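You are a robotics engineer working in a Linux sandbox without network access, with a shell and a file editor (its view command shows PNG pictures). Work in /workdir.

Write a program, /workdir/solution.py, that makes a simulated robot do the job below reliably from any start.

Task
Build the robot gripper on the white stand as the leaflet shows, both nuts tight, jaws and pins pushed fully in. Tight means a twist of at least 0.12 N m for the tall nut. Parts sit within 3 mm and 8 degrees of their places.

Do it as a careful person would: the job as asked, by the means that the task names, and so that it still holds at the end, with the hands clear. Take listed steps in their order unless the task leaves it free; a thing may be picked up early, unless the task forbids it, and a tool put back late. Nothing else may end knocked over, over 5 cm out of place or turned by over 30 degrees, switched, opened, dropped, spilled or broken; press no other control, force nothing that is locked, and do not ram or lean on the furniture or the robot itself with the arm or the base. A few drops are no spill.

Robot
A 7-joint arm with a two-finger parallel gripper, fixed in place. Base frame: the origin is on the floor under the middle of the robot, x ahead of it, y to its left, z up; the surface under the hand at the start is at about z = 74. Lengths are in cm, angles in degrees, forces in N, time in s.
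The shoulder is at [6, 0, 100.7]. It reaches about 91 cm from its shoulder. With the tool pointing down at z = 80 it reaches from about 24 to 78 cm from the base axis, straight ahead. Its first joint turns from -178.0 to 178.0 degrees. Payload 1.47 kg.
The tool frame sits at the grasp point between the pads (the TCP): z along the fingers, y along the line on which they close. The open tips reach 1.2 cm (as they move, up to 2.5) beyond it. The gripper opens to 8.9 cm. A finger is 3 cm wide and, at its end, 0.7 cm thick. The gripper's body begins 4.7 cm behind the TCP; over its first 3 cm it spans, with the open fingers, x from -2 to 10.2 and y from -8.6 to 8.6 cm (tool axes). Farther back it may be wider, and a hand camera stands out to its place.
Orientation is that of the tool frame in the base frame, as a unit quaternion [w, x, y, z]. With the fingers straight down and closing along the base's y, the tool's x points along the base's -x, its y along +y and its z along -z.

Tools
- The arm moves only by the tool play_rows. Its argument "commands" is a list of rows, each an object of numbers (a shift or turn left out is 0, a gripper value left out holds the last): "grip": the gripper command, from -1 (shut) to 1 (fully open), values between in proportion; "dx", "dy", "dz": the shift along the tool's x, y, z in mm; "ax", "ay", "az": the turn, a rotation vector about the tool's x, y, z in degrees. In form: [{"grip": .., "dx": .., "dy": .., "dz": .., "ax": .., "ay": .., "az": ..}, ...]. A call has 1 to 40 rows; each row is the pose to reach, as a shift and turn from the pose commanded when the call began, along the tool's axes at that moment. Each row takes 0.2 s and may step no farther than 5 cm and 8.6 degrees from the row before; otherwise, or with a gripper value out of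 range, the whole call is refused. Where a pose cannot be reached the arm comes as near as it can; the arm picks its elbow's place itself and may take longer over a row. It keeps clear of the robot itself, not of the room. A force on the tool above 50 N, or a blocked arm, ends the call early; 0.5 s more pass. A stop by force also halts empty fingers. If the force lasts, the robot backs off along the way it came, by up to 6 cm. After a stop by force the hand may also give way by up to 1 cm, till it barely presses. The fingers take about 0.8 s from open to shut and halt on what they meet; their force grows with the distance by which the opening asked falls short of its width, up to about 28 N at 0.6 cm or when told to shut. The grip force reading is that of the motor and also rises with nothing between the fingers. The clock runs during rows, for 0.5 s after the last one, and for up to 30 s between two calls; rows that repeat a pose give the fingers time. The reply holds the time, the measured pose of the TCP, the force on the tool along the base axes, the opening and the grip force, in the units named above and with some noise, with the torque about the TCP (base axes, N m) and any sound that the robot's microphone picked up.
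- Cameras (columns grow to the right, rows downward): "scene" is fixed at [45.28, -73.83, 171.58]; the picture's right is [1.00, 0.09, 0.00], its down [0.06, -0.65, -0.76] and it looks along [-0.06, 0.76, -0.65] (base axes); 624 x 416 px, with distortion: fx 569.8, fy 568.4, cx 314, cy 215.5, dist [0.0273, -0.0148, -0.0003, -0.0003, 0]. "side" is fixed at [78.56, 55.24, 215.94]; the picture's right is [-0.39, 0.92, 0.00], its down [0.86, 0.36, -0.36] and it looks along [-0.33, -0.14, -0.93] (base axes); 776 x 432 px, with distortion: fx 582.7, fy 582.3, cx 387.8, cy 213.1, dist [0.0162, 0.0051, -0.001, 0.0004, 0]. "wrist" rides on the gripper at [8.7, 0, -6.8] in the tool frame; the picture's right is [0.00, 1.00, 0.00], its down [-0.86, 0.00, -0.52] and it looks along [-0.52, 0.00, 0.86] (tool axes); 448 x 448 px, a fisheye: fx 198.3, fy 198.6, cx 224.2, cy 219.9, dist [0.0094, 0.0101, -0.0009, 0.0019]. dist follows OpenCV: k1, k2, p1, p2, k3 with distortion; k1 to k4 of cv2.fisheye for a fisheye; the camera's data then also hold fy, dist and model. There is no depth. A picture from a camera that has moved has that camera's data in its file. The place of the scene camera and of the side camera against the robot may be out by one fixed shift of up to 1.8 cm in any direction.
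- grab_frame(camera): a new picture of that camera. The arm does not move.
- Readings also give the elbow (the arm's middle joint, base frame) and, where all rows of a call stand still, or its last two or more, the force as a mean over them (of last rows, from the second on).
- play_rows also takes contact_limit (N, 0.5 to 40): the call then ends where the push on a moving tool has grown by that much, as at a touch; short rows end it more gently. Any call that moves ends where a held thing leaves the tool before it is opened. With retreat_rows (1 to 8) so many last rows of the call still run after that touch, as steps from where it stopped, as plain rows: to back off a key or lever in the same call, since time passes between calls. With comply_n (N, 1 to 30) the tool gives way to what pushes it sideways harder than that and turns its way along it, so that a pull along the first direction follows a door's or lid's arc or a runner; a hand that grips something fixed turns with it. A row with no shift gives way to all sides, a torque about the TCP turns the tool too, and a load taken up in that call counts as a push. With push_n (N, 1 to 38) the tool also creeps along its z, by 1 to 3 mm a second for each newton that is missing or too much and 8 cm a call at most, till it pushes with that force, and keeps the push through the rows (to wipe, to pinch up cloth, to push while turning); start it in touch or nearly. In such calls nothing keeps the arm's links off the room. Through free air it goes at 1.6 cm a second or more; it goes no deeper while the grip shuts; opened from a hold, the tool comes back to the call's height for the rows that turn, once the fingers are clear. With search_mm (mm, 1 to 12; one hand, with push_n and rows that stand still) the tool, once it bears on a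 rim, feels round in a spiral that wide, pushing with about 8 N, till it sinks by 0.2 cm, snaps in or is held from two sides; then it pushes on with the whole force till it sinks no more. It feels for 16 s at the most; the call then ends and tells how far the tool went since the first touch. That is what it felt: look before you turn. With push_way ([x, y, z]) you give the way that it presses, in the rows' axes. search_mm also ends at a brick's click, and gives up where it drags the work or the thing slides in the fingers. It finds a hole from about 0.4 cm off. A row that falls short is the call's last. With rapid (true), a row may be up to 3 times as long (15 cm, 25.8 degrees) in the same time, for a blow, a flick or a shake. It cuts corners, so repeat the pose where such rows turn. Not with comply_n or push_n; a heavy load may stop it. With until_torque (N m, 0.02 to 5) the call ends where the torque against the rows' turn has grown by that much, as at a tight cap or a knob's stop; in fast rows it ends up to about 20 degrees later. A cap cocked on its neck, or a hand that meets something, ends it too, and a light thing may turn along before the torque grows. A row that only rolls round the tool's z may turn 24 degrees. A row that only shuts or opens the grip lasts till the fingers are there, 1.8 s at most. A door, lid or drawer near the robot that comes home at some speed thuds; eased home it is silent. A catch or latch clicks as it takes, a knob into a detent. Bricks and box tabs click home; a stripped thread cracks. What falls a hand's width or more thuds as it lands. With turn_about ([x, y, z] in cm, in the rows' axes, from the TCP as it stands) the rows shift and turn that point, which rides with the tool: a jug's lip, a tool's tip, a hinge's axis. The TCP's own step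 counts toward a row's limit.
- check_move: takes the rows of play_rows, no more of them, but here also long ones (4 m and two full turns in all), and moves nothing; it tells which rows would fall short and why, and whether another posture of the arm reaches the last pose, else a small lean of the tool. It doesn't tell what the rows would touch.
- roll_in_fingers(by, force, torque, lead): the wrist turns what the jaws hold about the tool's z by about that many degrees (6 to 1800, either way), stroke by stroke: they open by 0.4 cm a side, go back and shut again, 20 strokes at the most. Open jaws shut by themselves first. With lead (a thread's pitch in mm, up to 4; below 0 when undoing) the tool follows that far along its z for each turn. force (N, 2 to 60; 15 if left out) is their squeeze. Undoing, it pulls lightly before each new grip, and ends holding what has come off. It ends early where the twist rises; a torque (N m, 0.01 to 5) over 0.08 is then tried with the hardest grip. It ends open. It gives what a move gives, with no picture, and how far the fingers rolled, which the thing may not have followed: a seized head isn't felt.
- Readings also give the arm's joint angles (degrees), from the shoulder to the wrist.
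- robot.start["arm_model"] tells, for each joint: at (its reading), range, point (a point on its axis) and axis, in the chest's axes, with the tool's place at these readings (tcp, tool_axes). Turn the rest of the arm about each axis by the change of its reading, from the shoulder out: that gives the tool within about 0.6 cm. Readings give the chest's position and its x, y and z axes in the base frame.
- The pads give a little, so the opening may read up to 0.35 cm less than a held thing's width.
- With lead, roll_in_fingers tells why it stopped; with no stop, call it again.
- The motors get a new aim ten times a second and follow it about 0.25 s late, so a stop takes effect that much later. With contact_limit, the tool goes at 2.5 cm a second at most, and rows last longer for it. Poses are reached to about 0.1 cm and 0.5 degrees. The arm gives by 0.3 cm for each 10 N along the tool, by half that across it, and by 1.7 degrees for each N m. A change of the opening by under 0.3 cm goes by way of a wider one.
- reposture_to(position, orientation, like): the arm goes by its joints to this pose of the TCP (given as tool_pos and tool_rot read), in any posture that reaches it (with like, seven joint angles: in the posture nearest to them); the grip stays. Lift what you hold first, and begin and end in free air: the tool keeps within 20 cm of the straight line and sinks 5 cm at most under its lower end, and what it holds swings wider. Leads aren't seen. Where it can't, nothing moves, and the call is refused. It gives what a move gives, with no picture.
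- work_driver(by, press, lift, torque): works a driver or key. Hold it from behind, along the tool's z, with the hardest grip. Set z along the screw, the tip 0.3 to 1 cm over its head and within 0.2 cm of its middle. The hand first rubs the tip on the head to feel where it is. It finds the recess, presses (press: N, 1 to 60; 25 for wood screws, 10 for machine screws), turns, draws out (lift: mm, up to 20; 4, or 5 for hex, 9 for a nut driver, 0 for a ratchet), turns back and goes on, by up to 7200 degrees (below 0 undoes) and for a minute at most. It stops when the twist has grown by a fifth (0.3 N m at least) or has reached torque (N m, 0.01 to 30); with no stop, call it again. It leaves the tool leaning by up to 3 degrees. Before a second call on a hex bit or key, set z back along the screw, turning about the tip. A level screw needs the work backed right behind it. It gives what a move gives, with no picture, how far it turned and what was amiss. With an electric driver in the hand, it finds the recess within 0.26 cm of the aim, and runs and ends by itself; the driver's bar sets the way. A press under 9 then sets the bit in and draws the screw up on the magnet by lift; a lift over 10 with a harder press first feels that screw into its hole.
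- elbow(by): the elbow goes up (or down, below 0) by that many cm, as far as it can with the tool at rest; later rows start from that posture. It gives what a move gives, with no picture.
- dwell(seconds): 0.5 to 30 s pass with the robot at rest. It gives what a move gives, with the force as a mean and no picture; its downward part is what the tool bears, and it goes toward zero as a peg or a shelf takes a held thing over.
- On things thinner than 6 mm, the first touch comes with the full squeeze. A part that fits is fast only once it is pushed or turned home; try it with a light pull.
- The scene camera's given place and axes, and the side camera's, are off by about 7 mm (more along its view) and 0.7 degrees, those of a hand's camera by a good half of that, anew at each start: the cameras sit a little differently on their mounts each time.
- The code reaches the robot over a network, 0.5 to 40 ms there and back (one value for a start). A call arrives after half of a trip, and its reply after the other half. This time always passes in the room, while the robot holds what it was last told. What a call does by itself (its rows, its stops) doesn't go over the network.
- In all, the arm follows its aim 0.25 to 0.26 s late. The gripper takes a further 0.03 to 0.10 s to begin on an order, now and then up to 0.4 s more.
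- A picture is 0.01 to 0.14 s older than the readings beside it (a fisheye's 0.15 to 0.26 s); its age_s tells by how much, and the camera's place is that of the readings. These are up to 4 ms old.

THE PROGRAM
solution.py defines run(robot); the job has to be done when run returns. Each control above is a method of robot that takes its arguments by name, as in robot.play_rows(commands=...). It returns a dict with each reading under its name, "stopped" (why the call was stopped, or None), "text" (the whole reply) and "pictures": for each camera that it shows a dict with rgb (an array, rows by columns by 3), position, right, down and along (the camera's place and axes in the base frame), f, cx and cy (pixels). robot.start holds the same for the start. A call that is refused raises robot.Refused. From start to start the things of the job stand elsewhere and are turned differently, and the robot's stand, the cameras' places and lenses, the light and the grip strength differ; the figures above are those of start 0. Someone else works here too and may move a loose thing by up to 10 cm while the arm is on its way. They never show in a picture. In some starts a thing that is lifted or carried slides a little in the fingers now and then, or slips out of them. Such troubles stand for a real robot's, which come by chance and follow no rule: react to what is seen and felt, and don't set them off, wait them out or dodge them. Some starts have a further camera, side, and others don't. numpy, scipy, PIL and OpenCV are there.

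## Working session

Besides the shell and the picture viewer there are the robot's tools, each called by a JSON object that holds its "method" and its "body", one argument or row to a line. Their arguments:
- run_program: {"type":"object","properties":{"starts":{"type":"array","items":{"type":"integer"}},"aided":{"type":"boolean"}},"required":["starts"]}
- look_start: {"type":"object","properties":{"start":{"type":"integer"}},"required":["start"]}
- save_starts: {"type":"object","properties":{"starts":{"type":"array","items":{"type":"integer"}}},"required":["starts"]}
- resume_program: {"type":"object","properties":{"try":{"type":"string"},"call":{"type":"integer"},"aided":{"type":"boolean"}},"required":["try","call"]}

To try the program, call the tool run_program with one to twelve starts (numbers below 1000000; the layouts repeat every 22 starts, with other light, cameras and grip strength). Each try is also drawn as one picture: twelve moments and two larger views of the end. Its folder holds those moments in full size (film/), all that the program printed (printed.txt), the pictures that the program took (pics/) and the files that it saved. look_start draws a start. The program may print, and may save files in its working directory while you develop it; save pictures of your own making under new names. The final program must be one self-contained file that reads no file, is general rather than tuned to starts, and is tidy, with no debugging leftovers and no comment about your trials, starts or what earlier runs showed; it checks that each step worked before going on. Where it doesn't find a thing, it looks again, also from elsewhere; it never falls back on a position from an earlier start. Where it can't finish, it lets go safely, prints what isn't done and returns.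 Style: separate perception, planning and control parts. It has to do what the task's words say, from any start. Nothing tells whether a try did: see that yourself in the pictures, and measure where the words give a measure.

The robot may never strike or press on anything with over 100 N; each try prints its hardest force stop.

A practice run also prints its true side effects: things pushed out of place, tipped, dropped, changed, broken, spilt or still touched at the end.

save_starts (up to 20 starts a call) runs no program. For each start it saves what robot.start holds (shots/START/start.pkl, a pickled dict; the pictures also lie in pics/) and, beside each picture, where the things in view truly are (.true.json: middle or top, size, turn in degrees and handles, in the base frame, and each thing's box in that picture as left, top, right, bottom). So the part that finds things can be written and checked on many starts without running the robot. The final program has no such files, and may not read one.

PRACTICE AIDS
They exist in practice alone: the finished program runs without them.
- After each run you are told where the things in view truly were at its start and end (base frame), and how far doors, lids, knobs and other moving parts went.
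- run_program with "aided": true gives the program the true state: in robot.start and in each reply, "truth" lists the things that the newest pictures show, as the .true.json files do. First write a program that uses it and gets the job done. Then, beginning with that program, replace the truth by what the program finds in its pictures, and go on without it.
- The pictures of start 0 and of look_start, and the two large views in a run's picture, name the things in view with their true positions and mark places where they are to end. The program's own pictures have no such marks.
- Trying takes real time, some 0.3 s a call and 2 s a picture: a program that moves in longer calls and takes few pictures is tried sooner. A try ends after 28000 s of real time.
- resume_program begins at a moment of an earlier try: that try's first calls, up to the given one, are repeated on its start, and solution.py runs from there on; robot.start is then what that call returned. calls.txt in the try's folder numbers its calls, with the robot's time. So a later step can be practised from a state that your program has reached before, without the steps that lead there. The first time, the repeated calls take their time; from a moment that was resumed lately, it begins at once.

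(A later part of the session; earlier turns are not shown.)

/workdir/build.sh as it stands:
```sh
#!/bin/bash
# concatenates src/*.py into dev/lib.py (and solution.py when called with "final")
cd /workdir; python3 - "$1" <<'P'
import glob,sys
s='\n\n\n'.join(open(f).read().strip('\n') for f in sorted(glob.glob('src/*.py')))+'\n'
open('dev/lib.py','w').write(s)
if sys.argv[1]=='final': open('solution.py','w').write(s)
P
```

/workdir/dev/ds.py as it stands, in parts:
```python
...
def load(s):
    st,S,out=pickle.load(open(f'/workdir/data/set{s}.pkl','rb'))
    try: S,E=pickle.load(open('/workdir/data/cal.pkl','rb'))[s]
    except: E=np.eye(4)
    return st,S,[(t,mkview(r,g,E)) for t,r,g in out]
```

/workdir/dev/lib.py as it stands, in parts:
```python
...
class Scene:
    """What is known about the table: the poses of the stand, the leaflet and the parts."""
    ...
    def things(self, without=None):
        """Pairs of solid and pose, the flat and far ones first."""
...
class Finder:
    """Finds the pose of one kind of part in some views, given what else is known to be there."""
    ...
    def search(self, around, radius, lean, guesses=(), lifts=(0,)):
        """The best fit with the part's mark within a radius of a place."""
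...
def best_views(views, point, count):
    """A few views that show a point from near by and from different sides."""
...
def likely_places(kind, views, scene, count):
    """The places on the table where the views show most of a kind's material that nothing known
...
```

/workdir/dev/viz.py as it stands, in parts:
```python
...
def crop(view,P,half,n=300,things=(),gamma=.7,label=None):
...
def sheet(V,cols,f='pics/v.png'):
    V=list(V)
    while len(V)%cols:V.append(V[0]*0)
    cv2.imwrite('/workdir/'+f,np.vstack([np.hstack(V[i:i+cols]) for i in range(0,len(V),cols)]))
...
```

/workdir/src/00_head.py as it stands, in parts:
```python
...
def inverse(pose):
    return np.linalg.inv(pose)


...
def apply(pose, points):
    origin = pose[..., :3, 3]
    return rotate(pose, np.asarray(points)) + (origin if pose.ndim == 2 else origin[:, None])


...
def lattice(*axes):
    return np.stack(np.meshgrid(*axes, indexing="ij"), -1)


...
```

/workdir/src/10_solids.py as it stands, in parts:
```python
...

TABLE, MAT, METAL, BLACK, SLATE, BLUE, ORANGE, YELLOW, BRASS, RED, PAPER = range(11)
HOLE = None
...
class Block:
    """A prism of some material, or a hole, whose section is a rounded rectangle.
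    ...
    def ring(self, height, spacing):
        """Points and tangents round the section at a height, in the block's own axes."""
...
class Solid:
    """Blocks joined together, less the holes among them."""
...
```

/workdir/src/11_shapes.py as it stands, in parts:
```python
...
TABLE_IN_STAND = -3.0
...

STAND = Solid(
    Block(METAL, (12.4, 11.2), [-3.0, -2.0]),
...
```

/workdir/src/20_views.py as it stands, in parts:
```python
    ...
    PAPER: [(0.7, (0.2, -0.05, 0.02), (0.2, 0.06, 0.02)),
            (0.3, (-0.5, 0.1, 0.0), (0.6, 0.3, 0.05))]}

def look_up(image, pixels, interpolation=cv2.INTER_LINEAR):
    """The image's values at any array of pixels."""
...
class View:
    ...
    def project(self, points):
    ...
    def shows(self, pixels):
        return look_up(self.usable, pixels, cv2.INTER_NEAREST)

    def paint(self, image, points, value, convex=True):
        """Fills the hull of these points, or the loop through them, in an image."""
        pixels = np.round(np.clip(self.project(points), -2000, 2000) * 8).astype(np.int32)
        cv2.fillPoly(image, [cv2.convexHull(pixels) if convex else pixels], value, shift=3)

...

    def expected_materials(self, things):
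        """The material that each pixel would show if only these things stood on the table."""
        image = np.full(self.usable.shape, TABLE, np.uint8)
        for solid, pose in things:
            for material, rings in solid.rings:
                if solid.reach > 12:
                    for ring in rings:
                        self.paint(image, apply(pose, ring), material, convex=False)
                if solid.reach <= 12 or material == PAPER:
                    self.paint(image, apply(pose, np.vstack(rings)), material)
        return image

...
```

```bash
cd /workdir; cat src/21_locate.py; cat dev/t1.py dev/ds.py dev/viz.py dev/truth.py dev/m2.py
```

```text
COLOUR_WEIGHT = 1.2
CHANCE_SUPPORT = 0.3
LEVEL_ONLY = np.diag([3.0, 3.0, 1e9, 1e9, 1e9, 3.0])


@dataclass
class Fit:
    """A pose of a part, with the evidence for it in total and as a share of what is possible."""
    pose: np.ndarray
    score: float
    edges: float
    colour: float
    shown: float

    @property
    def quality(self):
        return 0.7 * self.edges + 0.3 * self.colour


@cache
def attitudes(kind, lean):
    """Turns of a part that leave it within an angle of one of its ways of lying."""
    step = np.clip(np.degrees(0.9 / kind.solid.reach), 8, 20)
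    if kind.symmetry == ROUND:
        ups = rotate(turn(np.arange(step, 180, step)[:, None] * Y), Z[None])[:, 0]
    else:
        ups = sphere_points(int(41253 / (1.3 * step) ** 2))
        ups = ups[ups[:, 0] + ups[:, 1] >= 0] if kind.symmetry == 2 else ups
    off = np.min([angle_between(ups, rest) for rest in kind.rests], axis=0)
    turns = []
    for up in [*kind.rests, *ups[(off <= lean) & (off > 0.4 * step)]]:
        period = 360
        if abs(up[2]) > 0.999:
            period = 360 / kind.symmetry if kind.symmetry else step
        yaws = np.linspace(0, period, round(period / step), endpoint=False)
        turns.append(turn(yaws[:, None] * Z) @ turn(swing(up, Z)))
    return np.vstack(turns)


class Finder:
    """Finds the pose of one kind of part in some views, given what else is known to be there."""

    def __init__(self, kind, views, scene, without=None):
        self.kind, self.solid, self.views, self.scene = kind, kind.solid, views, scene
        self.materials = sorted({block.material for block in self.solid.filled})
        self.likeness = {}
        for view in views:
            expected = view.expected_materials(scene.things(without))
            self.likeness[view] = np.array([view.likeness(m, expected) for m in self.materials])

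    def search(self, around, radius, lean, guesses=(), lifts=(0,)):
        """The best fit with the part's mark within a radius of a place."""
        poses = np.vstack([self._scan(around, radius, lean, lift) for lift in lifts])
        for keep, reaches in ((14, (0.45, 0.35, 0.3)), (8, (0.3, 0.2, 0.15))):
            poses = self._align(poses, reaches)
            poses = poses[np.argsort(-self._scores(poses)[0])[:keep]]
        finalists = []
        for pose in poses:
            if len(finalists) < 4 and not any(self.alike(pose, other) for other in finalists):
                finalists.append(pose)
        fits = [self.polish(pose) for pose in (*finalists, *guesses)]
        return max(fits, key=lambda fit: fit.score)

    def polish(self, pose):
        """The fit next to a pose; a part that seems to lie flat is taken to lie exactly so."""
        pose = refine(self.solid, pose, self.views)
        fit = self.judge(pose)
        up = pose[2, :3]
        rests = self.kind.rests
        if self.kind.symmetry == ROUND:
            rests = [np.r_[unit(up[:2]) * np.hypot(*rest[:2]), rest[2]] for rest in rests]
        elif self.kind.symmetry == 2:
            rests = [*rests, *(rest * (-1, -1, 1) for rest in rests)]
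        rest = max(rests, key=lambda rest: rest @ up)
        level = turn_about(apply(pose, self.solid.middle), swing(rotate(pose, rest), Z)) @ pose
        height = self._height_over_ground(level)
        if angle_between(up, rest) < 9 and abs(height) < 0.3:
            level = refine(self.solid, shift(0, 0, -height) @ level, self.views, (2, 1.5, 1.5),
                           LEVEL_ONLY)
            flat = self.judge(level)
            flat.score += 0.08 * abs(flat.score)
            if flat.score > fit.score or angle_between(up, rest) * self.solid.reach < 4:
                return flat
        return fit

    def judge(self, pose):
        """The fit at just this pose, with a discount if a part is unlikely to lie so."""
        fit = self.evidence(pose)
        height = self._height_over_ground(pose)
        doubt = min(0.5, 0.5 * max(-height - 0.2, 0)) + min(0.25, 0.2 * max(height - 0.2, 0))
        doubt += 0.03 * (pose[2, 2] < -0.5)
        fit.score -= doubt * abs(fit.score)
        return fit

    def evidence(self, pose):
        return Fit(pose, *(float(value[0]) for value in self._scores(pose[None], exact=True)))

    def alike(self, a, b, distance=0.3, angle=12):
        """Whether two poses put the part in much the same place."""
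        apart = np.linalg.norm(apply(a, self.solid.middle) - apply(b, self.solid.middle))
        return apart < distance and attitude_difference(self.kind, a, b) < angle

    def _height_over_ground(self, pose):
        points = apply(pose, self.solid.points)
        return (points[:, 2] - self.scene.ground(points, 2)).min()

    def _sketch(self, view, poses, exact=False):
        """The outline and the faces that a view has of the part at each pose."""
        eyes = apply(inverse(poses), view.eye[None])[:, 0]
        if exact:
            outline, faces = self.solid.outline(eyes), self.solid.faces(eyes, 500)
            outline = [a[:, outline[2].any(0)] for a in outline]
        else:
            nearest = ((eyes - self.solid.middle) @ VIEW_DIRECTIONS.T).argmax(1)
            outline, faces = ([a[nearest] for a in sketch] for sketch in self.solid.sketches)
        return ((apply(poses, outline[0]), rotate(poses, outline[1]), outline[2]),
                (apply(poses, faces[0]), np.searchsorted(self.materials, faces[1][..., 0]), faces[2]))

    def _scan(self, around, radius, lean, lift):
        """Tries attitudes on a grid of places, resting on the ground; gives the best poses."""
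        pitch = 0.22 + 0.04 * self.solid.reach
        steps = np.arange(-round(radius / pitch), round(radius / pitch) + 1) * pitch
        offsets = lattice(steps, steps, [0]).reshape(-1, 3)
        offsets = offsets[np.linalg.norm(offsets, axis=1) < radius + pitch / 2]
        turns = shift(around) @ attitudes(self.kind, lean) @ shift(-self.kind.mark)
        scores, poses = [], []
        for batch in np.array_split(turns, min(len(turns), 1 + len(turns) * len(offsets) // 2500)):
            points = apply(batch, self.solid.points[:160]).astype(np.float32)
            lowest = np.argsort(points[..., 2], axis=1)[:, :80 if self.solid.high[2] > 2 else None]
            points = np.take_along_axis(points, lowest[..., None], 1)[:, None]
            ground = self.scene.ground(points[..., :2] + offsets[:, None, :2].astype(np.float32), 1)
            moves = offsets + ((ground - points[..., 2]).max(-1) + lift)[..., None] * Z
            total = sum(self._scan_view(view, batch, moves, around) for view in self.views)
            best = np.argsort(-total, axis=1)[:, :1 + 8 // len(turns)]
            index = np.arange(len(batch))[:, None], best
            scores.append(total[index].ravel())
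            poses.append((shift(moves[index]) @ batch[:, None]).reshape(-1, 4, 4))
        return np.vstack(poses)[np.argsort(-np.concatenate(scores))[:48 if lean else 20]]

    def _scan_view(self, view, poses, moves, around):
        usual = np.median(moves, axis=1)
        (points, tangents, lengths), (spots, materials, areas) = self._sketch(view, shift(usual) @ poses)
        height, width = view.usable.shape

        def cells(pixels):
            pixels = np.round(pixels).astype(np.int32)
            return pixels[..., 1] * width + pixels[..., 0]

        moved = cells(view.project(around + moves) - view.project(around + usual)[:, None])[..., None]
        pixels = view.project(points)
        way = view.project(points + 0.02 * tangents) - pixels
        direction = np.round(np.arctan2(way[..., 1], way[..., 0]) / np.pi * EDGE_DIRECTIONS)
        plane = (direction % EDGE_DIRECTIONS).astype(np.int32) * (height * width)
        tolerance = 0.7 + 0.15 * view.focal[0] / np.linalg.norm(around - view.eye)
        worth = np.r_[np.exp(-0.5 * (np.arange(255) / 8 / tolerance) ** 2) - 0.4, 0].astype(np.float32)
        edges = worth[view.edge_distances.take((plane + cells(pixels))[:, None] + moved, mode="clip")]
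        plane = materials.astype(np.int32) * (height * width)
        colours = self.likeness[view].take((plane + cells(view.project(spots)))[:, None] + moved,
                                           mode="clip")
        return (edges @ lengths[..., None].astype(np.float32)
                + COLOUR_WEIGHT * colours @ areas[..., None].astype(np.float32))[..., 0]

    def _align(self, poses, reaches):
        """Draws many poses at once toward the edges that lie within each reach in turn."""
        for reach in reaches:
            pivots = apply(poses, self.solid.middle[None])
            matrix, right = np.tile(6.0 * np.eye(6), (len(poses), 1, 1)), 0
            for view in self.views:
                span = max(1.5, reach * view.focal[0] / np.linalg.norm(pivots[0] - view.eye))
                rows, offsets, weights = edge_equations(view, *self._sketch(view, poses)[0],
                                                        pivots, span)
                weighted = np.swapaxes(rows * weights[..., None], 1, 2)
                matrix, right = matrix + weighted @ rows, right + weighted @ offsets[..., None]
            poses = nudge(1.3 * np.linalg.solve(matrix, right)[..., 0], pivots[:, 0]) @ poses
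        return poses

    def _scores(self, poses, exact=False):
        """For each pose: the score, and the shares of its edges found, of its faces rightly
        coloured and of its edges in the pictures."""
        found = length = colour = area = whole = 1e-6
        for view in self.views:
            (points, tangents, lengths), (spots, materials, areas) = self._sketch(view, poses, exact)
            _, offsets, distinct, shown = view.match_edges(points, tangents, 1.5)
            found += (lengths * distinct * np.exp(-0.5 * (offsets / 0.8) ** 2)).sum(1)
            length += (lengths * shown).sum(1)
            whole += lengths.sum(1)
            pixels = view.project(spots)
            for index, likeness in enumerate(self.likeness[view]):
                colour += (areas * (materials == index) * look_up(likeness, pixels)).sum(1)
            area += (areas * view.shows(pixels)).sum(1)
        score = (found - CHANCE_SUPPORT * length + COLOUR_WEIGHT * colour) / len(self.views)
        return score, found / (length + 0.1), colour / (area + 0.01), length / whole


def attitude_difference(kind, a, b):
    """The angle between two poses of a part, not counting turns that change nothing."""
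    if kind.symmetry == ROUND:
        return angle_between(a[:3, 2], b[:3, 2])
    return min(separation(a, b @ turn(360 / kind.symmetry * i * Z))[1] for i in range(kind.symmetry))


def best_views(views, point, count):
    """A few views that show a point from near by and from different sides."""
    views = [view for view in views
             if view.shows(view.project(point + 1.5 * sphere_points(12))).mean() > 0.8]
    chosen = []
    while views and len(chosen) < count:
        def merit(view):
            apart = min([angle_between(view.eye - point, other.eye - point) for other in chosen] + [50])
            return (10 + apart) / np.linalg.norm(view.eye - point) ** 2

        chosen.append(max(views, key=merit))
        views.remove(chosen[-1])
    return chosen


def likely_places(kind, views, scene, count):
    """The places on the table where the views show most of a kind's material that nothing known
    accounts for, each with the strength of that sign."""
    cell = 0.4
    places = apply(scene.stand, lattice(np.arange(-62, 66, cell), np.arange(-23, 36, cell), [0])[:, :, 0])
    places[..., 2] = np.minimum(scene.ground(places), scene.stand[2, 3])
    heights = sorted({round(float(kind.mark @ up - (kind.solid.points @ up).min()), 1)
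                      for up in kind.rests[:2]})
    signs, weights = np.zeros((2, len(heights)) + places.shape[:2], np.float32)
    for view in views:
        likeness = view.likeness(kind.material, view.expected_materials(scene.things()))
        distances = np.linalg.norm(places - view.eye, axis=-1)
        near = distances < 2.1 * (view.eye[2] - TABLE_Z)
        for index, height in enumerate(heights):
            pixels = view.project(places[near] + height * Z)
            weight = view.shows(pixels) * (30 / distances[near]) ** 2
            signs[index, near] += weight * (look_up(likeness, pixels) + 1) / 2
            weights[index, near] += weight
    size = np.sort(kind.solid.high - kind.solid.low)[1]
    signs = cv2.GaussianBlur((signs / (weights + 0.15)).max(0) ** 2, (0, 0), 0.25 * size / cell)
    if scene.leaflet is not None:
        signs[LEAFLET.distance(apply(inverse(scene.leaflet), places)) < 0.5] = 0
    found = []
    for _ in range(count):
        index = np.unravel_index(signs.argmax(), signs.shape)
        found.append((places[index] + heights[-1] * Z, signs[index]))
        signs[np.linalg.norm(places[..., :2] - places[index][:2], axis=-1) < 1 + 0.6 * size] = 0
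    return found


def overlap(kind, pose, scene, without=None):
    """The share of a part at a pose that would lie inside of, or right on, other known things."""
    points = apply(pose, kind.solid.points[:200])
    return np.any([solid.distance(apply(inverse(where), points)) < 0.08
                   for solid, where in scene.things(without) if solid not in MATS], axis=0).mean()


SURE_QUALITY = 0.62
LEAST_QUALITY = 0.42


def spot(kind, views, scene):
    """The best fit of a part of this kind that the scene does not hold yet, or None."""
    places = likely_places(kind, views, scene, 5)
    finders = [(place, Finder(kind, best_views(views, place, 4), scene))
               for place, sign in places if sign > max(0.04, 0.3 * places[0][1])]
    best = None
    for lean, (place, finder) in product((0, 40), finders):
        if len(finder.views) < 2:
            continue
        fit = finder.search(place, 0.5 + 0.25 * kind.solid.reach, lean * min(1, 3 / kind.solid.reach))
        if overlap(kind, fit.pose, scene) < 0.25 and (best is None or fit.score > best.score):
            best = fit
            if best.quality > SURE_QUALITY:
                break
    return best if best and best.quality > LEAST_QUALITY else None
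from ds import *
import resource
NAME={'adapter plate':'adapter','flat gasket':'gasket','gripper housing':'housing','return spring':'spring','gripper piston':'piston','piston sensor':'sensor','jaw guide':'guide','base jaw':'jaw','gripper finger':'finger','locking pin':'pin','finger pad':'pad','tall nut':'nut'}
if __name__=='__main__':
  for s in map(int,sys.argv[1:]):
    st,S,vs=load(s);t0=time.time()
    sv=[v for t,v in vs if t=='survey'];cv=[v for t,v in vs if t=='stand'];del vs
    sc=Scene(levelled(S));g=mat_grey(sv,S)
    for v in sv+cv:v.grey=g
    sc.leaflet=find_leaflet(sv,sc.stand);L=inverse(S)@sc.leaflet
    txt=[]
    for p in sc.parts:
        t=time.time();f=spot(p.kind,sv+cv[::2],sc)
        if f is None:txt.append(f'{p.kind.name} MISSING');continue
        p.pose=f.pose
        d=min(np.linalg.norm(p.middle-t['centre']) for t in st['truth'] if NAME[t['name']]==p.kind.name)
        if f.quality<.62 or (d>.3 and not(p.kind.name=='nut' and d>3)):txt.append(f'{p.kind.name} d{d:.1f} e{f.edges:.2f} c{f.colour:.2f} {time.time()-t:.0f}s')
    print(s,g,L[:2,3],rotation_vector(L)[2].round(),f'{time.time()-t0:.0f}s',resource.getrusage(0).ru_maxrss//1000,' | '.join(txt),flush=True)
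    pickle.dump((sc.stand,sc.leaflet,g,[p.pose for p in sc.parts]),open(f'../data/scene{s}.pkl','wb'))
from viz import *
SETS=[0,2,3,7,8,9,10,13,14,15,17,20]
def mkview(r,g,E=np.eye(4)):
    p=dict(g['pictures']['wrist']);v=View(p)
    C=frame(np.array([-np.cos(np.radians(31.15)),0,-np.sin(np.radians(31.15))]),np.array([-np.sin(np.radians(31.15)),0,np.cos(np.radians(31.15))]),(8.65,0,-6.82))
    T=v.given_pose@inverse(C);T[:3,3]=r['tool_pos'];p['position']=(T@C)[:3,3]
    v=View(p);v.pose=v.given_pose@E;v.mask_hand(r["finger_gap"],2);v.tool=T;v.gap=r['finger_gap'];v.truth=g.get('truth');return v
def load(s):
    st,S,out=pickle.load(open(f'/workdir/data/set{s}.pkl','rb'))
    try: S,E=pickle.load(open('/workdir/data/cal.pkl','rb'))[s]
    except: E=np.eye(4)
    return st,S,[(t,mkview(r,g,E)) for t,r,g in out]
import os
os.environ['OPENBLAS_NUM_THREADS']='1'
from lib import *
import pickle,time,sys
np.set_printoptions(precision=2,suppress=True,linewidth=200)
def crop(view,P,half,n=300,things=(),gamma=.7,label=None):
    P=np.array(P,float);z=unit(P-view.eye);x=unit(np.cross(z,Z));y=np.cross(z,x);D=np.linalg.norm(P-view.eye)
    u=(np.arange(n)-(n-1)/2)*2*half/n
    im=look_up(view.rgb,view.project(P+u[None,:,None]*x+u[:,None,None]*y),cv2.INTER_CUBIC)
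    im=np.ascontiguousarray((255*(im/255.)**gamma).astype(np.uint8)[...,::-1])
    for k,(s,T) in enumerate(things):
        q=apply(T,seen_outline(s,T,view)[0])-view.eye
        uv=np.stack([q@x,q@y],-1)/(q@z)[:,None]*D*n/2/half+(n-1)/2
        for a,b in uv[(q@z)>1]:
            if 0<=a<n-1 and 0<=b<n-1: im[int(b):int(b)+1+(n>250),int(a):int(a)+1+(n>250)]=[(0,0,255),(255,0,255),(0,255,255),(255,128,0)][k%4]
    if label is not None: cv2.putText(im,str(label),(3,13),0,.45,(0,0,0),3);cv2.putText(im,str(label),(3,13),0,.45,(255,255,255))
    return im
def sheet(V,cols,f='pics/v.png'):
    V=list(V)
    while len(V)%cols:V.append(V[0]*0)
    cv2.imwrite('/workdir/'+f,np.vstack([np.hstack(V[i:i+cols]) for i in range(0,len(V),cols)]))
SOL={'adapter plate':ADAPTER,'flat gasket':GASKET,'gripper housing':HOUSING,'return spring':SPRING,'gripper piston':PISTON,'piston sensor':SENSOR,'jaw guide':GUIDE,'base jaw':JAW,'gripper finger':FINGER,'locking pin':PIN,'finger pad':PAD,'tall nut':NUT,'nut':NUT,'stand':STAND}
def crop_ray(view,P,half,n,uv):
    P=np.array(P,float);z=unit(P-view.eye);x=unit(np.cross(z,Z));y=np.cross(z,x)
    u=(np.array(uv)-(n-1)/2)*2*half/n
    return unit(P+u[0]*x+u[1]*y-view.eye)@view.pose[:3,:3]
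def tri(obs):
    A=np.zeros((3,3));b=np.zeros(3)
    for v,r in obs:
        r=v.pose[:3,:3]@r;M=np.eye(3)-np.outer(r,r);A+=M;b+=M@v.eye
    p=np.linalg.solve(A,b)
    return p,np.concatenate([np.cross(v.pose[:3,:3]@r,p-v.eye) for v,r in obs])
import json,glob,pickle
def truth(i):
    out=[]
    for f in sorted(glob.glob(f'/workdir/shots/{i}/pics/*.true.json')):
        for t in json.load(open(f))['things']:
            c=t.get('centre',t.get('top'))
            if not any(o['name']==t['name'] and o.get('centre',o.get('top'))==c for o in out): out.append(t)
    return out
from ds import *
C={};V=[];rr=[]
for s in SETS:
    st,S,out=pickle.load(open(f'/workdir/data/set{s}.pkl','rb'))
    vs=[(t,mkview(r,g)) for t,r,g in out]
    for (t,r,g),(_,v) in zip(out,vs):
        w,x,y,z=r['tool_rot'];rr.append(Rotation.from_matrix(Rotation.from_quat([x,y,z,w]).as_matrix().T@v.tool[:3,:3]).as_rotvec(degrees=True))
    b=np.array([g['pictures']['wrist']['position']-v.eye for (t,r,g),(_,v) in zip(out,vs)])
    sv=[v for t,v in vs if t=='survey'];cv=[v for t,v in vs if t=='stand']
    for v in sv+cv: v.usable[345:]=0;v.usable[255:,:165]=0;v.usable[255:,285:]=0
    S,_=find_stand_roughly(sv)
    B=Solid(*MATS[0].blocks,*MATS[1].blocks,STAND.blocks[0])
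    S=refine(B,S,sv,[8,6,5,4,3,3])
    S1=refine(STAND,S,cv,[6,5,4,4])
    (S1,A,Bm),E=calibrate([(STAND,S1),(MATS[0],S),(MATS[1],S)],sv+cv,[6,5,4,3,3,2,2,1.5,1.5])
    print(s,S1[:3,3],rotation_vector(S1),'E',E[:3,3],rotation_vector(E),'mats',(inverse(S1)@A@[*MATS[0].middle,1])[:3],(inverse(S1)@Bm@[*MATS[1].middle,1])[:3],b.mean(0),b.std(0).max().round(3))
    C[s]=S1,E
    if s in(3,):V+=[crop(v,S1[:3,3]+Z*1.5,8.5,480,[(STAND,S1)]) for v in cv[:4]]
print(np.mean(rr,0),np.std(rr,0))
sheet(V,4);pickle.dump(C,open('/workdir/data/cal.pkl','wb'))
```

```bash
cd /workdir; cat dev/base.py; cat solution.py
```

```text
import numpy as np, cv2
from scipy.spatial.transform import Rotation as Rot

def unit(v):
    v=np.asarray(v,float); return v/np.linalg.norm(v,axis=-1,keepdims=True)
def rotv(v): return Rot.from_rotvec(np.radians(v)).as_matrix()
def rotz(a): return rotv([0,0,a])
def pose(R=None,p=(0,0,0)):
    T=np.eye(4)
    if R is not None: T[:3,:3]=R
    T[:3,3]=p; return T
def inv(T):
    return pose(T[:3,:3].T,-T[:3,:3].T@T[:3,3])
def reading_pose(r):
    w,x,y,z=r['tool_rot']; return pose(Rot.from_quat([x,y,z,w]).as_matrix(),r['tool_pos'])
class Cam:
    def __init__(s,d):
        s.rgb=d.get('rgb'); s.p=np.array(d['position'],float)
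        R=np.array([d['right'],d['down'],d['along']],float).T
        u,_,v=np.linalg.svd(R); s.R=u@v
        s.f=np.array([d['f'],d.get('fy',d['f'])]); s.c=np.array([d['cx'],d['cy']]); s.k=np.array(d['dist'],float); s.fish=d['model']=='fisheye'
        s.K=np.array([[s.f[0],0,s.c[0]],[0,s.f[1],s.c[1]],[0,0,1]])
    def project(s,P):
        P=np.asarray(P,float); q=(P-s.p)@s.R; k=s.k
        if s.fish:
            r=np.hypot(q[...,0],q[...,1])+1e-12; t=np.arctan2(r,q[...,2]); t2=t*t
            d=t*(1+t2*(k[0]+t2*(k[1]+t2*(k[2]+t2*k[3]))))
            return q[...,:2]*(d/r)[...,None]*s.f+s.c
        x=q[...,0]/q[...,2];y=q[...,1]/q[...,2];r2=x*x+y*y;g=1+r2*(k[0]+r2*(k[1]+r2*k[4]))
        return np.stack([x*g+2*k[2]*x*y+k[3]*(r2+2*x*x),y*g+k[2]*(r2+2*y*y)+2*k[3]*x*y],-1)*s.f+s.c
    def rays(s,uv):
        uv=np.asarray(uv,float); k=s.k
        if s.fish:
            m=(uv-s.c)/s.f; d=np.linalg.norm(m,axis=-1)+1e-12; t=d.copy()
            for _ in range(8):
                t2=t*t; t=d/(1+t2*(k[0]+t2*(k[1]+t2*(k[2]+t2*k[3]))))
            q=np.concatenate([m*(np.sin(t)/d)[...,None],np.cos(t)[...,None]],-1)
        else:
            m=cv2.undistortPoints(uv.reshape(-1,1,2),s.K,k).reshape(uv.shape)
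            q=unit(np.concatenate([m,np.ones(m.shape[:-1]+(1,))],-1))
        return q@s.R.T
    def onz(s,uv,z):
        r=s.rays(uv); return s.p+r*((z-s.p[2])/r[...,2])[...,None]
def tri(obs):
    A=np.zeros((3,3));b=np.zeros(3)
    for c,uv in obs:
        r=c.rays(np.array(uv,float)[None])[0];M=np.eye(3)-np.outer(r,r);A+=M;b+=M@c.p
    return np.linalg.solve(A,b)
def sample(c,P,interp=cv2.INTER_CUBIC):
    uv=c.project(P).astype(np.float32); return cv2.remap(c.rgb,uv[...,0],uv[...,1],interp)
DOWN=np.diag([-1.,1,-1])
class Arm:
    def __init__(s,robot):
        s.r=robot; s.last=robot.start; s.T=reading_pose(robot.start); s.grip=1
    def rows(s,Ts,grip=None):
        out=[]
        for T in Ts:
            D=inv(s.T)@T; a=np.degrees(Rot.from_matrix(D[:3,:3]).as_rotvec()); d=D[:3,3]*10
            row=dict(dx=d[0],dy=d[1],dz=d[2],ax=a[0],ay=a[1],az=a[2])
            if grip is not None: row['grip']=grip
            out.append({k:float(v) for k,v in row.items()})
        return out
    def path(s,A,B,step=4.,turn=8.):
        a=Rot.from_matrix(A[:3,:3].T@B[:3,:3]).as_rotvec(); d=B[:3,3]-A[:3,3]
        n=max(1,int(np.ceil(max(np.linalg.norm(d)/step,np.degrees(np.linalg.norm(a))/turn))))
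        return [pose(A[:3,:3]@Rot.from_rotvec(a*i/n).as_matrix(),A[:3,3]+d*i/n) for i in range(1,n+1)]
    def go(s,B,step=4.,turn=8.,grip=None,hold=0,**kw):
        P=s.path(s.T,B,step,turn)+[B]*hold
        while P:
            c,P=P[:40],P[40:]
            s.last=s.r.play_rows(commands=s.rows(c,grip),**kw); s.T=c[-1]
            if s.last['stopped']:
                s.T=reading_pose(s.last); break
        return s.last
def view(cam,P,half,n=300,up=(0,0,1)):
    """virtual pinhole crop towards P, half-width `half` cm at P"""
    z=unit(np.array(P)-cam.p);x=unit(np.cross(z,up));y=np.cross(z,x)
    u=(np.arange(n)-(n-1)/2)*2*half/n
    return sample(cam,np.array(P)+u[None,:,None]*x+u[:,None,None]*y)
class Kin:
    def __init__(s,start):
        m=start['arm_model'];o=np.array(start['chest position'])
        s.q0=np.radians(m['at']);s.lim=np.radians(m['range']);s.pt=np.array(m['point'])+o;s.ax=unit(m['axis'])
        s.T0=pose(np.array(m['tool_axes']).T,np.array(m['tcp'])+o)
    def fk(s,q):
        n=len(q);R=np.tile(np.eye(3),(n,1,1));p=np.zeros((n,3));P=[];A=[]
        for i in range(7):
            P.append(R@s.pt[i]+p);A.append(R@s.ax[i])
            Ri=Rot.from_rotvec(np.outer(q[:,i]-s.q0[i],s.ax[i])).as_matrix()
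            R=R@Ri;p=P[-1]-R@s.pt[i]
        return R@s.T0[:3,:3],R@s.T0[:3,3]+p,np.stack(P,1),np.stack(A,1)
    def ik(s,T):
        az=np.degrees(np.arctan2(T[1,3],T[0,3]))
        q=np.radians([[az,20,0,90,j5,j6,j7] for j5,j6 in((0,70),(60,70),(-60,70),(0,-20)) for j7 in(-120,0,120)])
        W=np.array([1,1,.05,1,1,1,1.])
        for it in range(50):
            R,p,P,A=s.fk(q)
            e=np.hstack([(T[:3,3]-p)/30,Rot.from_matrix(T[:3,:3]@R.transpose(0,2,1)).as_rotvec()])
            J=np.concatenate([np.cross(A,p[:,None]-P)/30,A],2).transpose(0,2,1)
            dq=((J*W).transpose(0,2,1)@np.linalg.solve((J*W)@J.transpose(0,2,1)+2e-3*np.eye(6),e[...,None]))[...,0]
            q=np.clip(q+dq/np.maximum(1,np.abs(dq).max(1,keepdims=True)/.4),s.lim[:,0]+.08,s.lim[:,1]-.08)
        cost=np.abs(q[:,2])*2+np.abs(q[:,4])+.3*np.abs(q[:,6])+1e3*(np.linalg.norm(e,axis=1)>3e-3)
        i=cost.argmin()
        return np.degrees(q[i]) if cost[i]<1e3 else None
def repost(A,K,T):
    q=K.ik(T)
    if q is None: return False
    x=Rot.from_matrix(T[:3,:3]).as_quat()
    try: A.last=A.r.reposture_to(position=T[:3,3].tolist(),orientation=[x[3],*x[:3]],like=q.tolist())
    except A.r.Refused as e:
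        print('refused',str(e)[:200]);return False
    A.T=T.copy();return True
def up(T,h): 
    T=T.copy();T[2,3]+=h;return T
import sys;sys.path.insert(0,'/workdir/dev')
import os;os.environ['OPENBLAS_NUM_THREADS']='1'
from base import *
import lib
import pickle,os,time
def run(robot):
    t0=time.time()%10000
    A=Arm(robot);K=Kin(robot.start);st=int(os.getcwd().split('start')[-1])
    S,sc=lib.find_stand_roughly([lib.View(p) for p in robot.start['pictures'].values()])
    out=[]
    def clip(T,hi=68):
        d=T[:2,3]-[0,0];r=np.linalg.norm(d);T[:2,3]=d/r*np.clip(r,30,hi+5);return T
    def snap(tag,T,direct=False):
        if direct:
            r=A.go(T,hold=2)
        else:
            if not repost(A,K,T):print('skip',tag);return
            r=robot.dwell(seconds=.5)
        if A.last['stopped']:print(tag,A.last['stopped'])
        out.append((tag,r,robot.grab_frame(camera='wrist')))
    for x in (-38,-19,0,19,38): snap('survey',clip(S@pose(rotz(90)@DOWN,[x,-5,20])))
    for x in (38,19,0,-19,-38): snap('survey',clip(S@pose(rotz(-90)@DOWN,[x,6,20])))
    for k in range(8):
        R=rotz(-90+45*k+20)@DOWN@rotv([0,(-20,20)[k%2],0])
        look=R@[-.35,0,.94];eye=np.array([0,0,2])-look*(22,20)[k%2]
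        T=pose(R,eye-R@[8.65,0,-6.8]);T[2,3]=max(T[2,3],12)
        snap('stand',S@T)
    tr=sorted(robot.start['truth'],key=lambda t:(inv(S)@[*t['centre'],1])[0])
    for t in tr:
        c=(inv(S)@[*t['centre'],1])[:3]
        p=c.copy();p[2]=max(t['foot_top_z'][1]-76.8+3.5,6.5)
        if np.hypot(c[0],c[1])<13:p[2]=10.5
        if abs(p[0])<34:p[1]=min(p[1],10)
        w=(S@[*p,1])[:3];az=np.degrees(np.arctan2(w[1],w[0]))
        Ts=[clip(pose(rotz(az+y)@DOWN,w+rotz(az+y)@[1.5,0,0]),72) for y in(60,180,300)]
        if A.last['joint angles'][6]<0:Ts=Ts[::-1]
        T=A.T.copy();T[2,3]=max(T[2,3],91);A.go(T)
        T=Ts[0].copy();T[2,3]=91
        if not repost(A,K,T):print('skip',t['name']);continue
        snap(t,Ts[0],True);snap(t,Ts[1]);snap(t,Ts[2])
    pickle.dump((robot.start,S,out),open(f'/workdir/data/set{st}.pkl','wb'))
    print('t',round(t0),round(time.time()%10000))
```

View /workdir/start0/pics/000_scene.png

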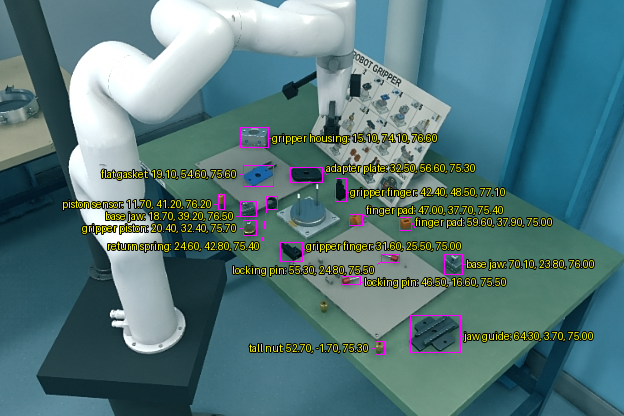

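```bash
cd /workdir/dev; cat > t2.py <<'E'
from t1 import *
V=[]
for s in map(int,sys.argv[1:]):
    st,S,vs=load(s)
    sv=[v for t,v in vs if t=='survey'];cv=[v for t,v in vs if t=='stand'];del vs
    stand,L,g,poses=pickle.load(open(f'../data/scene{s}.pkl','rb'))
    sc=Scene(stand,L)
    for v in sv+cv:v.grey=g
    for p,T in list(zip(sc.parts,poses))[:9]:p.pose=T
    cell=.25
    P=apply(S,lattice(np.arange(-70,70,cell),np.arange(45,-32,-cell),[-3])[:,:,0]).transpose(1,0,2)
    acc=0;W=0
    for v in sv:
        px=v.project(P);w=v.shows(px)*(30/np.linalg.norm(P-v.eye,axis=-1))**8
        acc=acc+w[...,None]*look_up(v.rgb,px);W=W+w
    im=np.ascontiguousarray((acc/(W[...,None]+1e-9)).astype(np.uint8)[...,::-1])
    for k,col in (('housing',(0,0,255)),('jaw',(255,0,255)),('guide',(0,255,255)),('spring',(255,255,0))):
        for i,(p,sg) in enumerate(likely_places(KINDS[k],sv+cv[::2],sc,5)):
            q=apply(inverse(S),p);c=(int((q[0]+70)/cell),int((45-q[1])/cell))
            cv2.circle(im,c,5,col,1);cv2.putText(im,f'{k[0]}{i}',(c[0]+5,c[1]+'hjgs'.index(k[0])*8-12),0,.33,col)
    V.append(im)
sheet(V,2)
E
python3 t2.py 0 3 9 13 17 20
```

```text
(no output)
```

View /workdir/pics/v.png

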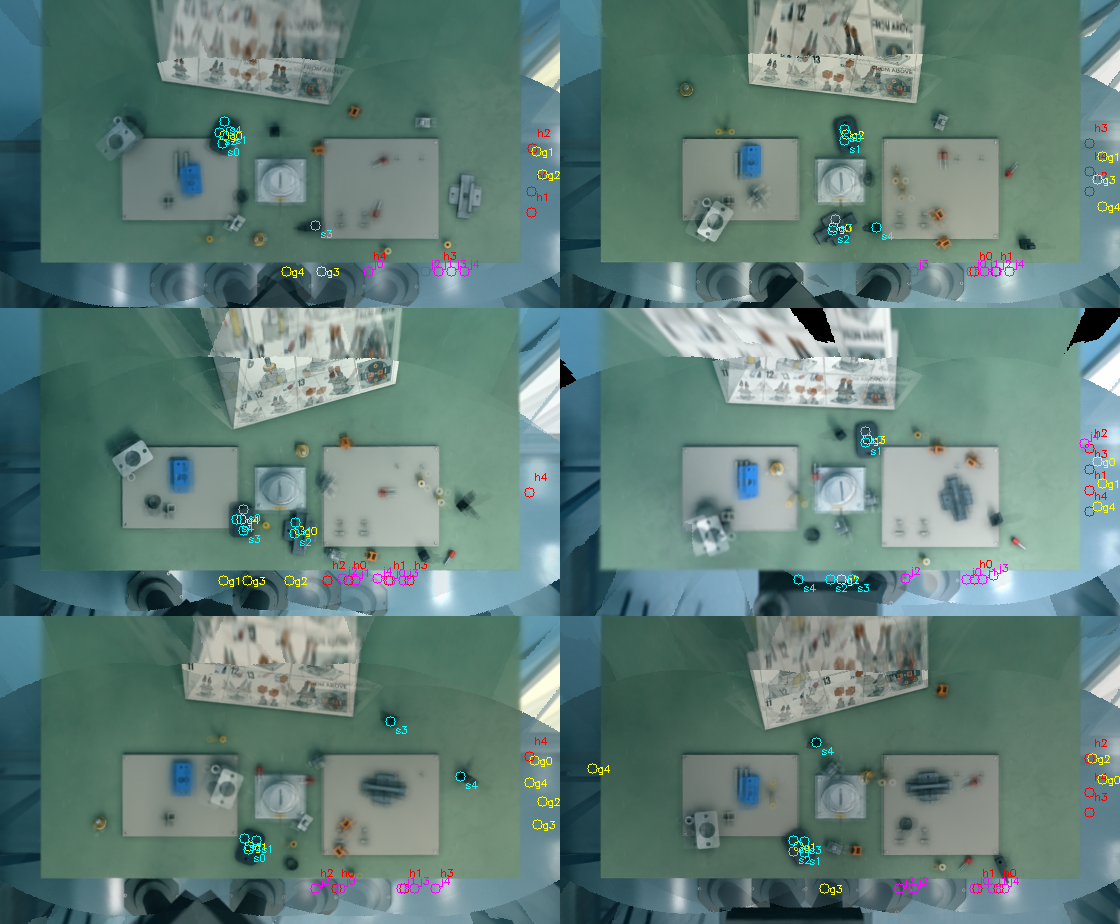

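```bash
cd /workdir; python3 - <<'E'
import re
def sub(f,a,b):
    s=open(f).read();assert a in s,(f,a);open(f,'w').write(s.replace(a,b))
sub('src/10_solids.py','RED, PAPER = range(11)','RED, PAPER, ROOM = range(12)')
sub('src/11_shapes.py','STAND = Solid(','TABLE_TOP = Block(TABLE, (120, 70), [-4, -3], at=(0, 14.5, 0))\nTABLE_RIM = apply(TABLE_TOP.pose, TABLE_TOP.ring(TABLE_IN_STAND, 1.0)[0])\nSTAND = Solid(')
sub('src/20_views.py','''            (0.3, (-0.5, 0.1, 0.0), (0.6, 0.3, 0.05))]}''','''            (0.3, (-0.5, 0.1, 0.0), (0.6, 0.3, 0.05))],
    ROOM: [(1.0, (-0.3, -0.3, 0.04), (0.4, 0.2, 0.04)),
           (0.7, (-1.2, -0.1, 0.02), (0.4, 0.12, 0.05)),
           (0.5, (0.0, -0.12, 0.01), (0.3, 0.07, 0.02))]}''')
sub('src/20_views.py','''    def expected_materials(self, things):
        """The material that each pixel would show if only these things stood on the table."""
        image = np.full(self.usable.shape, TABLE, np.uint8)
        for solid, pose in things:''','''    def expected_materials(self, scene, without=None):
        """The material that each pixel would show if only the known things were there."""
        image = np.full(self.usable.shape, ROOM, np.uint8)
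        self.paint(image, apply(scene.stand, TABLE_RIM), TABLE, convex=False)
        for solid, pose in scene.things(without):''')
sub('src/21_locate.py','view.expected_materials(scene.things(without))','view.expected_materials(scene, without)')
sub('src/21_locate.py','view.expected_materials(scene.things())','view.expected_materials(scene)')
sub('src/21_locate.py','np.arange(-62, 66, cell), np.arange(-23, 36, cell)','np.arange(-58, 58, cell), np.arange(-20, 36, cell)')
E
cat > dev/ed.py <<'E'
def sub(f,a,b,n=1):
    f='/workdir/src/'+f if not f.startswith('/') else f
    import glob
    f=glob.glob(f+'*')[0]
    s=open(f).read();assert s.count(a)>=1,(f,a);assert n==0 or s.count(a)==n,(f,a,s.count(a));open(f,'w').write(s.replace(a,b))
E
./build.sh; cd dev; (python3 t1.py 0 2 3 7 8 9 > /tmp/a.txt &  python3 t1.py 10 13 14 15 17 20 > /tmp/b.txt; wait); cat /tmp/a.txt /tmp/b.txt
```

```text
0 [ 4.9  -2.31  0.86] [-8.42 22.1 ] -8.0 27s 245 pin d0.1 e0.68 c0.44 1s | sensor d0.2 e0.65 c0.53 3s | housing d0.1 e0.63 c0.41 7s | finger d0.2 e0.55 c0.77 3s | spring d0.2 e0.52 c0.55 1s | jaw d0.1 e0.60 c0.36 2s | jaw d0.0 e0.53 c0.53 1s
2 [ 5.1  -2.24  0.89] [-9.89 17.15] -3.0 23s 275 sensor d0.2 e0.59 c0.55 3s | nut d0.1 e0.61 c0.60 2s | guide d0.2 e0.64 c0.52 3s | spring d0.2 e0.58 c0.69 3s | jaw d0.1 e0.55 c0.40 1s | jaw MISSING
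3 [ 4.98 -2.24  0.88] [-2.25 21.92] -7.0 13s 278 spring d0.1 e0.61 c0.54 3s | jaw d0.1 e0.63 c0.37 1s | jaw d0.1 e0.59 c0.40 1s
7 [ 4.96 -2.27  0.87] [-6.89 19.24] 3.0 27s 279 pin d0.1 e0.62 c0.45 1s | sensor d0.1 e0.52 c0.70 2s | housing d0.1 e0.66 c0.53 7s | finger d0.1 e0.58 c0.68 4s | spring d0.1 e0.61 c0.34 3s | jaw d0.1 e0.60 c0.34 2s | jaw d0.1 e0.58 c0.27 1s
8 [ 5.1  -2.35  0.88] [ 5.96 18.9 ] -7.0 15s 279 sensor d0.1 e0.64 c0.51 2s | spring d0.1 e0.56 c0.54 3s | jaw d0.1 e0.60 c0.42 1s | jaw d0.1 e0.58 c0.29 1s
9 [ 5.07 -2.34  0.88] [ 8.39 20.74] 16.0 15s 279 finger d0.0 e0.66 c0.48 4s | jaw d0.1 e0.62 c0.36 1s
10 [ 5.02 -2.38  0.87] [ 0.94 19.23] 6.0 15s 245 jaw d0.0 e0.67 c0.42 2s | jaw d0.1 e0.59 c0.36 2s
13 [ 5.21 -2.4   0.87] [-7.81 20.74] -2.0 29s 270 pin d0.1 e0.60 c0.45 1s | sensor d0.1 e0.63 c0.59 2s | piston d0.1 e0.66 c0.53 2s | housing d0.1 e0.66 c0.28 7s | finger d0.1 e0.61 c0.57 5s | spring d0.1 e0.57 c0.70 3s | jaw d0.1 e0.55 c0.49 3s | jaw d0.1 e0.51 c0.46 3s
14 [ 5.02 -2.33  0.85] [-5.71 21.75] 15.0 23s 273 sensor d0.1 e0.64 c0.54 2s | finger d0.0 e0.61 c0.56 5s | spring d0.1 e0.54 c0.21 3s | jaw d0.1 e0.57 c0.53 3s | jaw d0.1 e0.58 c0.24 3s
15 [ 4.94 -2.25  0.86] [ 2.95 22.8 ] -0.0 32s 275 pin d0.2 e0.56 c0.37 1s | sensor d0.1 e0.60 c0.61 2s | housing d0.1 e0.53 c0.34 6s | guide d0.2 e0.57 c0.64 4s | finger d0.1 e0.52 c0.72 4s | finger d0.1 e0.56 c0.61 4s | spring d0.1 e0.49 c0.71 2s | jaw d0.1 e0.55 c0.20 2s | jaw MISSING
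17 [ 4.96 -2.24  0.86] [-3.1  22.37] -6.0 23s 275 pin d0.0 e0.64 c0.49 1s | pin d0.2 e0.54 c0.48 1s | sensor d0.2 e0.60 c0.62 2s | nut d16.6 e0.61 c0.54 1s | housing d0.1 e0.63 c0.50 6s | finger d0.0 e0.56 c0.65 4s | spring d0.1 e0.56 c0.65 2s | jaw d0.1 e0.59 c0.59 1s | jaw d0.0 e0.47 c0.36 1s
20 [ 4.87 -2.22  0.84] [ 1.71 22.22] 15.0 22s 285 sensor d0.1 e0.67 c0.48 2s | housing d0.0 e0.70 c0.36 7s | spring d0.1 e0.60 c0.39 2s | jaw d0.1 e0.59 c0.45 2s | jaw d0.1 e0.52 c0.47 1s
```

```bash
cd /workdir/dev; cat > t3.py <<'E'
from t1 import *
V=[]
for s in map(int,sys.argv[1:]):
    st,S,vs=load(s)
    sv=[v for t,v in vs if t=='survey'];cv=[v for t,v in vs if t=='stand'];del vs
    stand,L,g,poses=pickle.load(open(f'../data/scene{s}.pkl','rb'))
    sc=Scene(stand,L)
    for v in sv+cv:v.grey=g
    for p,T in list(zip(sc.parts,poses)):p.pose=T
    for t in st['truth']:
        if t['name']=='base jaw' and np.linalg.norm(t['centre']-sc.parts[-2].middle)>1:
            c=np.array(t['centre']);print(t,apply(inverse(S),c))
            bv=best_views(sv+cv[::2],c,4)
            for p,sg in likely_places(KINDS['jaw'],sv+cv[::2],sc,12):print(apply(inverse(S),p),sg)
            f=Finder(KINDS['jaw'],bv,sc).search(c,1.2,40);print(f.score,f.edges,f.colour,apply(f.pose,JAW.middle)-c)
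            V+=[crop(v,c,6,280,[(JAW,f.pose)][:i%2]) for i,v in enumerate(bv)]
sheet(V,4)
E
python3 t3.py 2 15
```

```text
{'name': 'base jaw', 'centre': [32.0, 22.7, 76.0], 'size': [3.4, 2.2, 4.0], 'yaw': 159.0, 'tilt': 0, 'foot_top_z': [74.0, 78.0]} [  4.55 -13.32  -0.92]
[  4.8  -12.8   -1.29] 0.46406743
[-34.4   -5.2   -0.54] 0.15445657
[-37.6   -6.    -0.54] 0.14791419
[-38.8   -8.8   -0.54] 0.13529772
[  3.6 -15.6  -1.3] 0.1318398
[26.    2.   -0.47] 0.12702008
[22.4  -0.8  -0.48] 0.118352205
[ 2.  -0.4  1.7] 0.10913814
[ 4.4  3.2 -0.3] 0.10720621
[-2.   0.   1.7] 0.10453667
[  7.6  -11.6   -1.29] 0.10297165
[-25.2    7.6   -0.53] 0.09979101
7.315109048677068 0.4390403281302423 0.19343285204775318 [-0.05 -0.03 -0.07]
{'name': 'base jaw', 'centre': [32.1, 39.6, 76.0], 'size': [3.4, 2.2, 4.0], 'yaw': -33.0, 'tilt': 0, 'foot_top_z': [74.0, 78.0]} [-11.67 -14.9   -0.98]
[-11.6  -14.8   -1.32] 0.6038207
[-37.2    8.4   -0.52] 0.27669924
[-12.8  -17.6   -1.32] 0.11968747
[-58.    17.6   -1.33] 0.112569146
[ 4.   2.8 -0.3] 0.111719534
[-58.    20.8   -1.32] 0.10946639
[1.2 1.6 1.7] 0.10160315
[ 3.6 -3.6 -0.3] 0.1015906
[-0.8 -1.6  1.7] 0.1005379
[ 5.2  0.  -0.3] 0.09945393
[-58.    24.    -1.32] 0.097893156
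[-4.   2.4 -0.3] 0.09462254
9.530417922479597 0.43378881512290113 0.3681996682862495 [-0.01 -0.07 -0.04]
```

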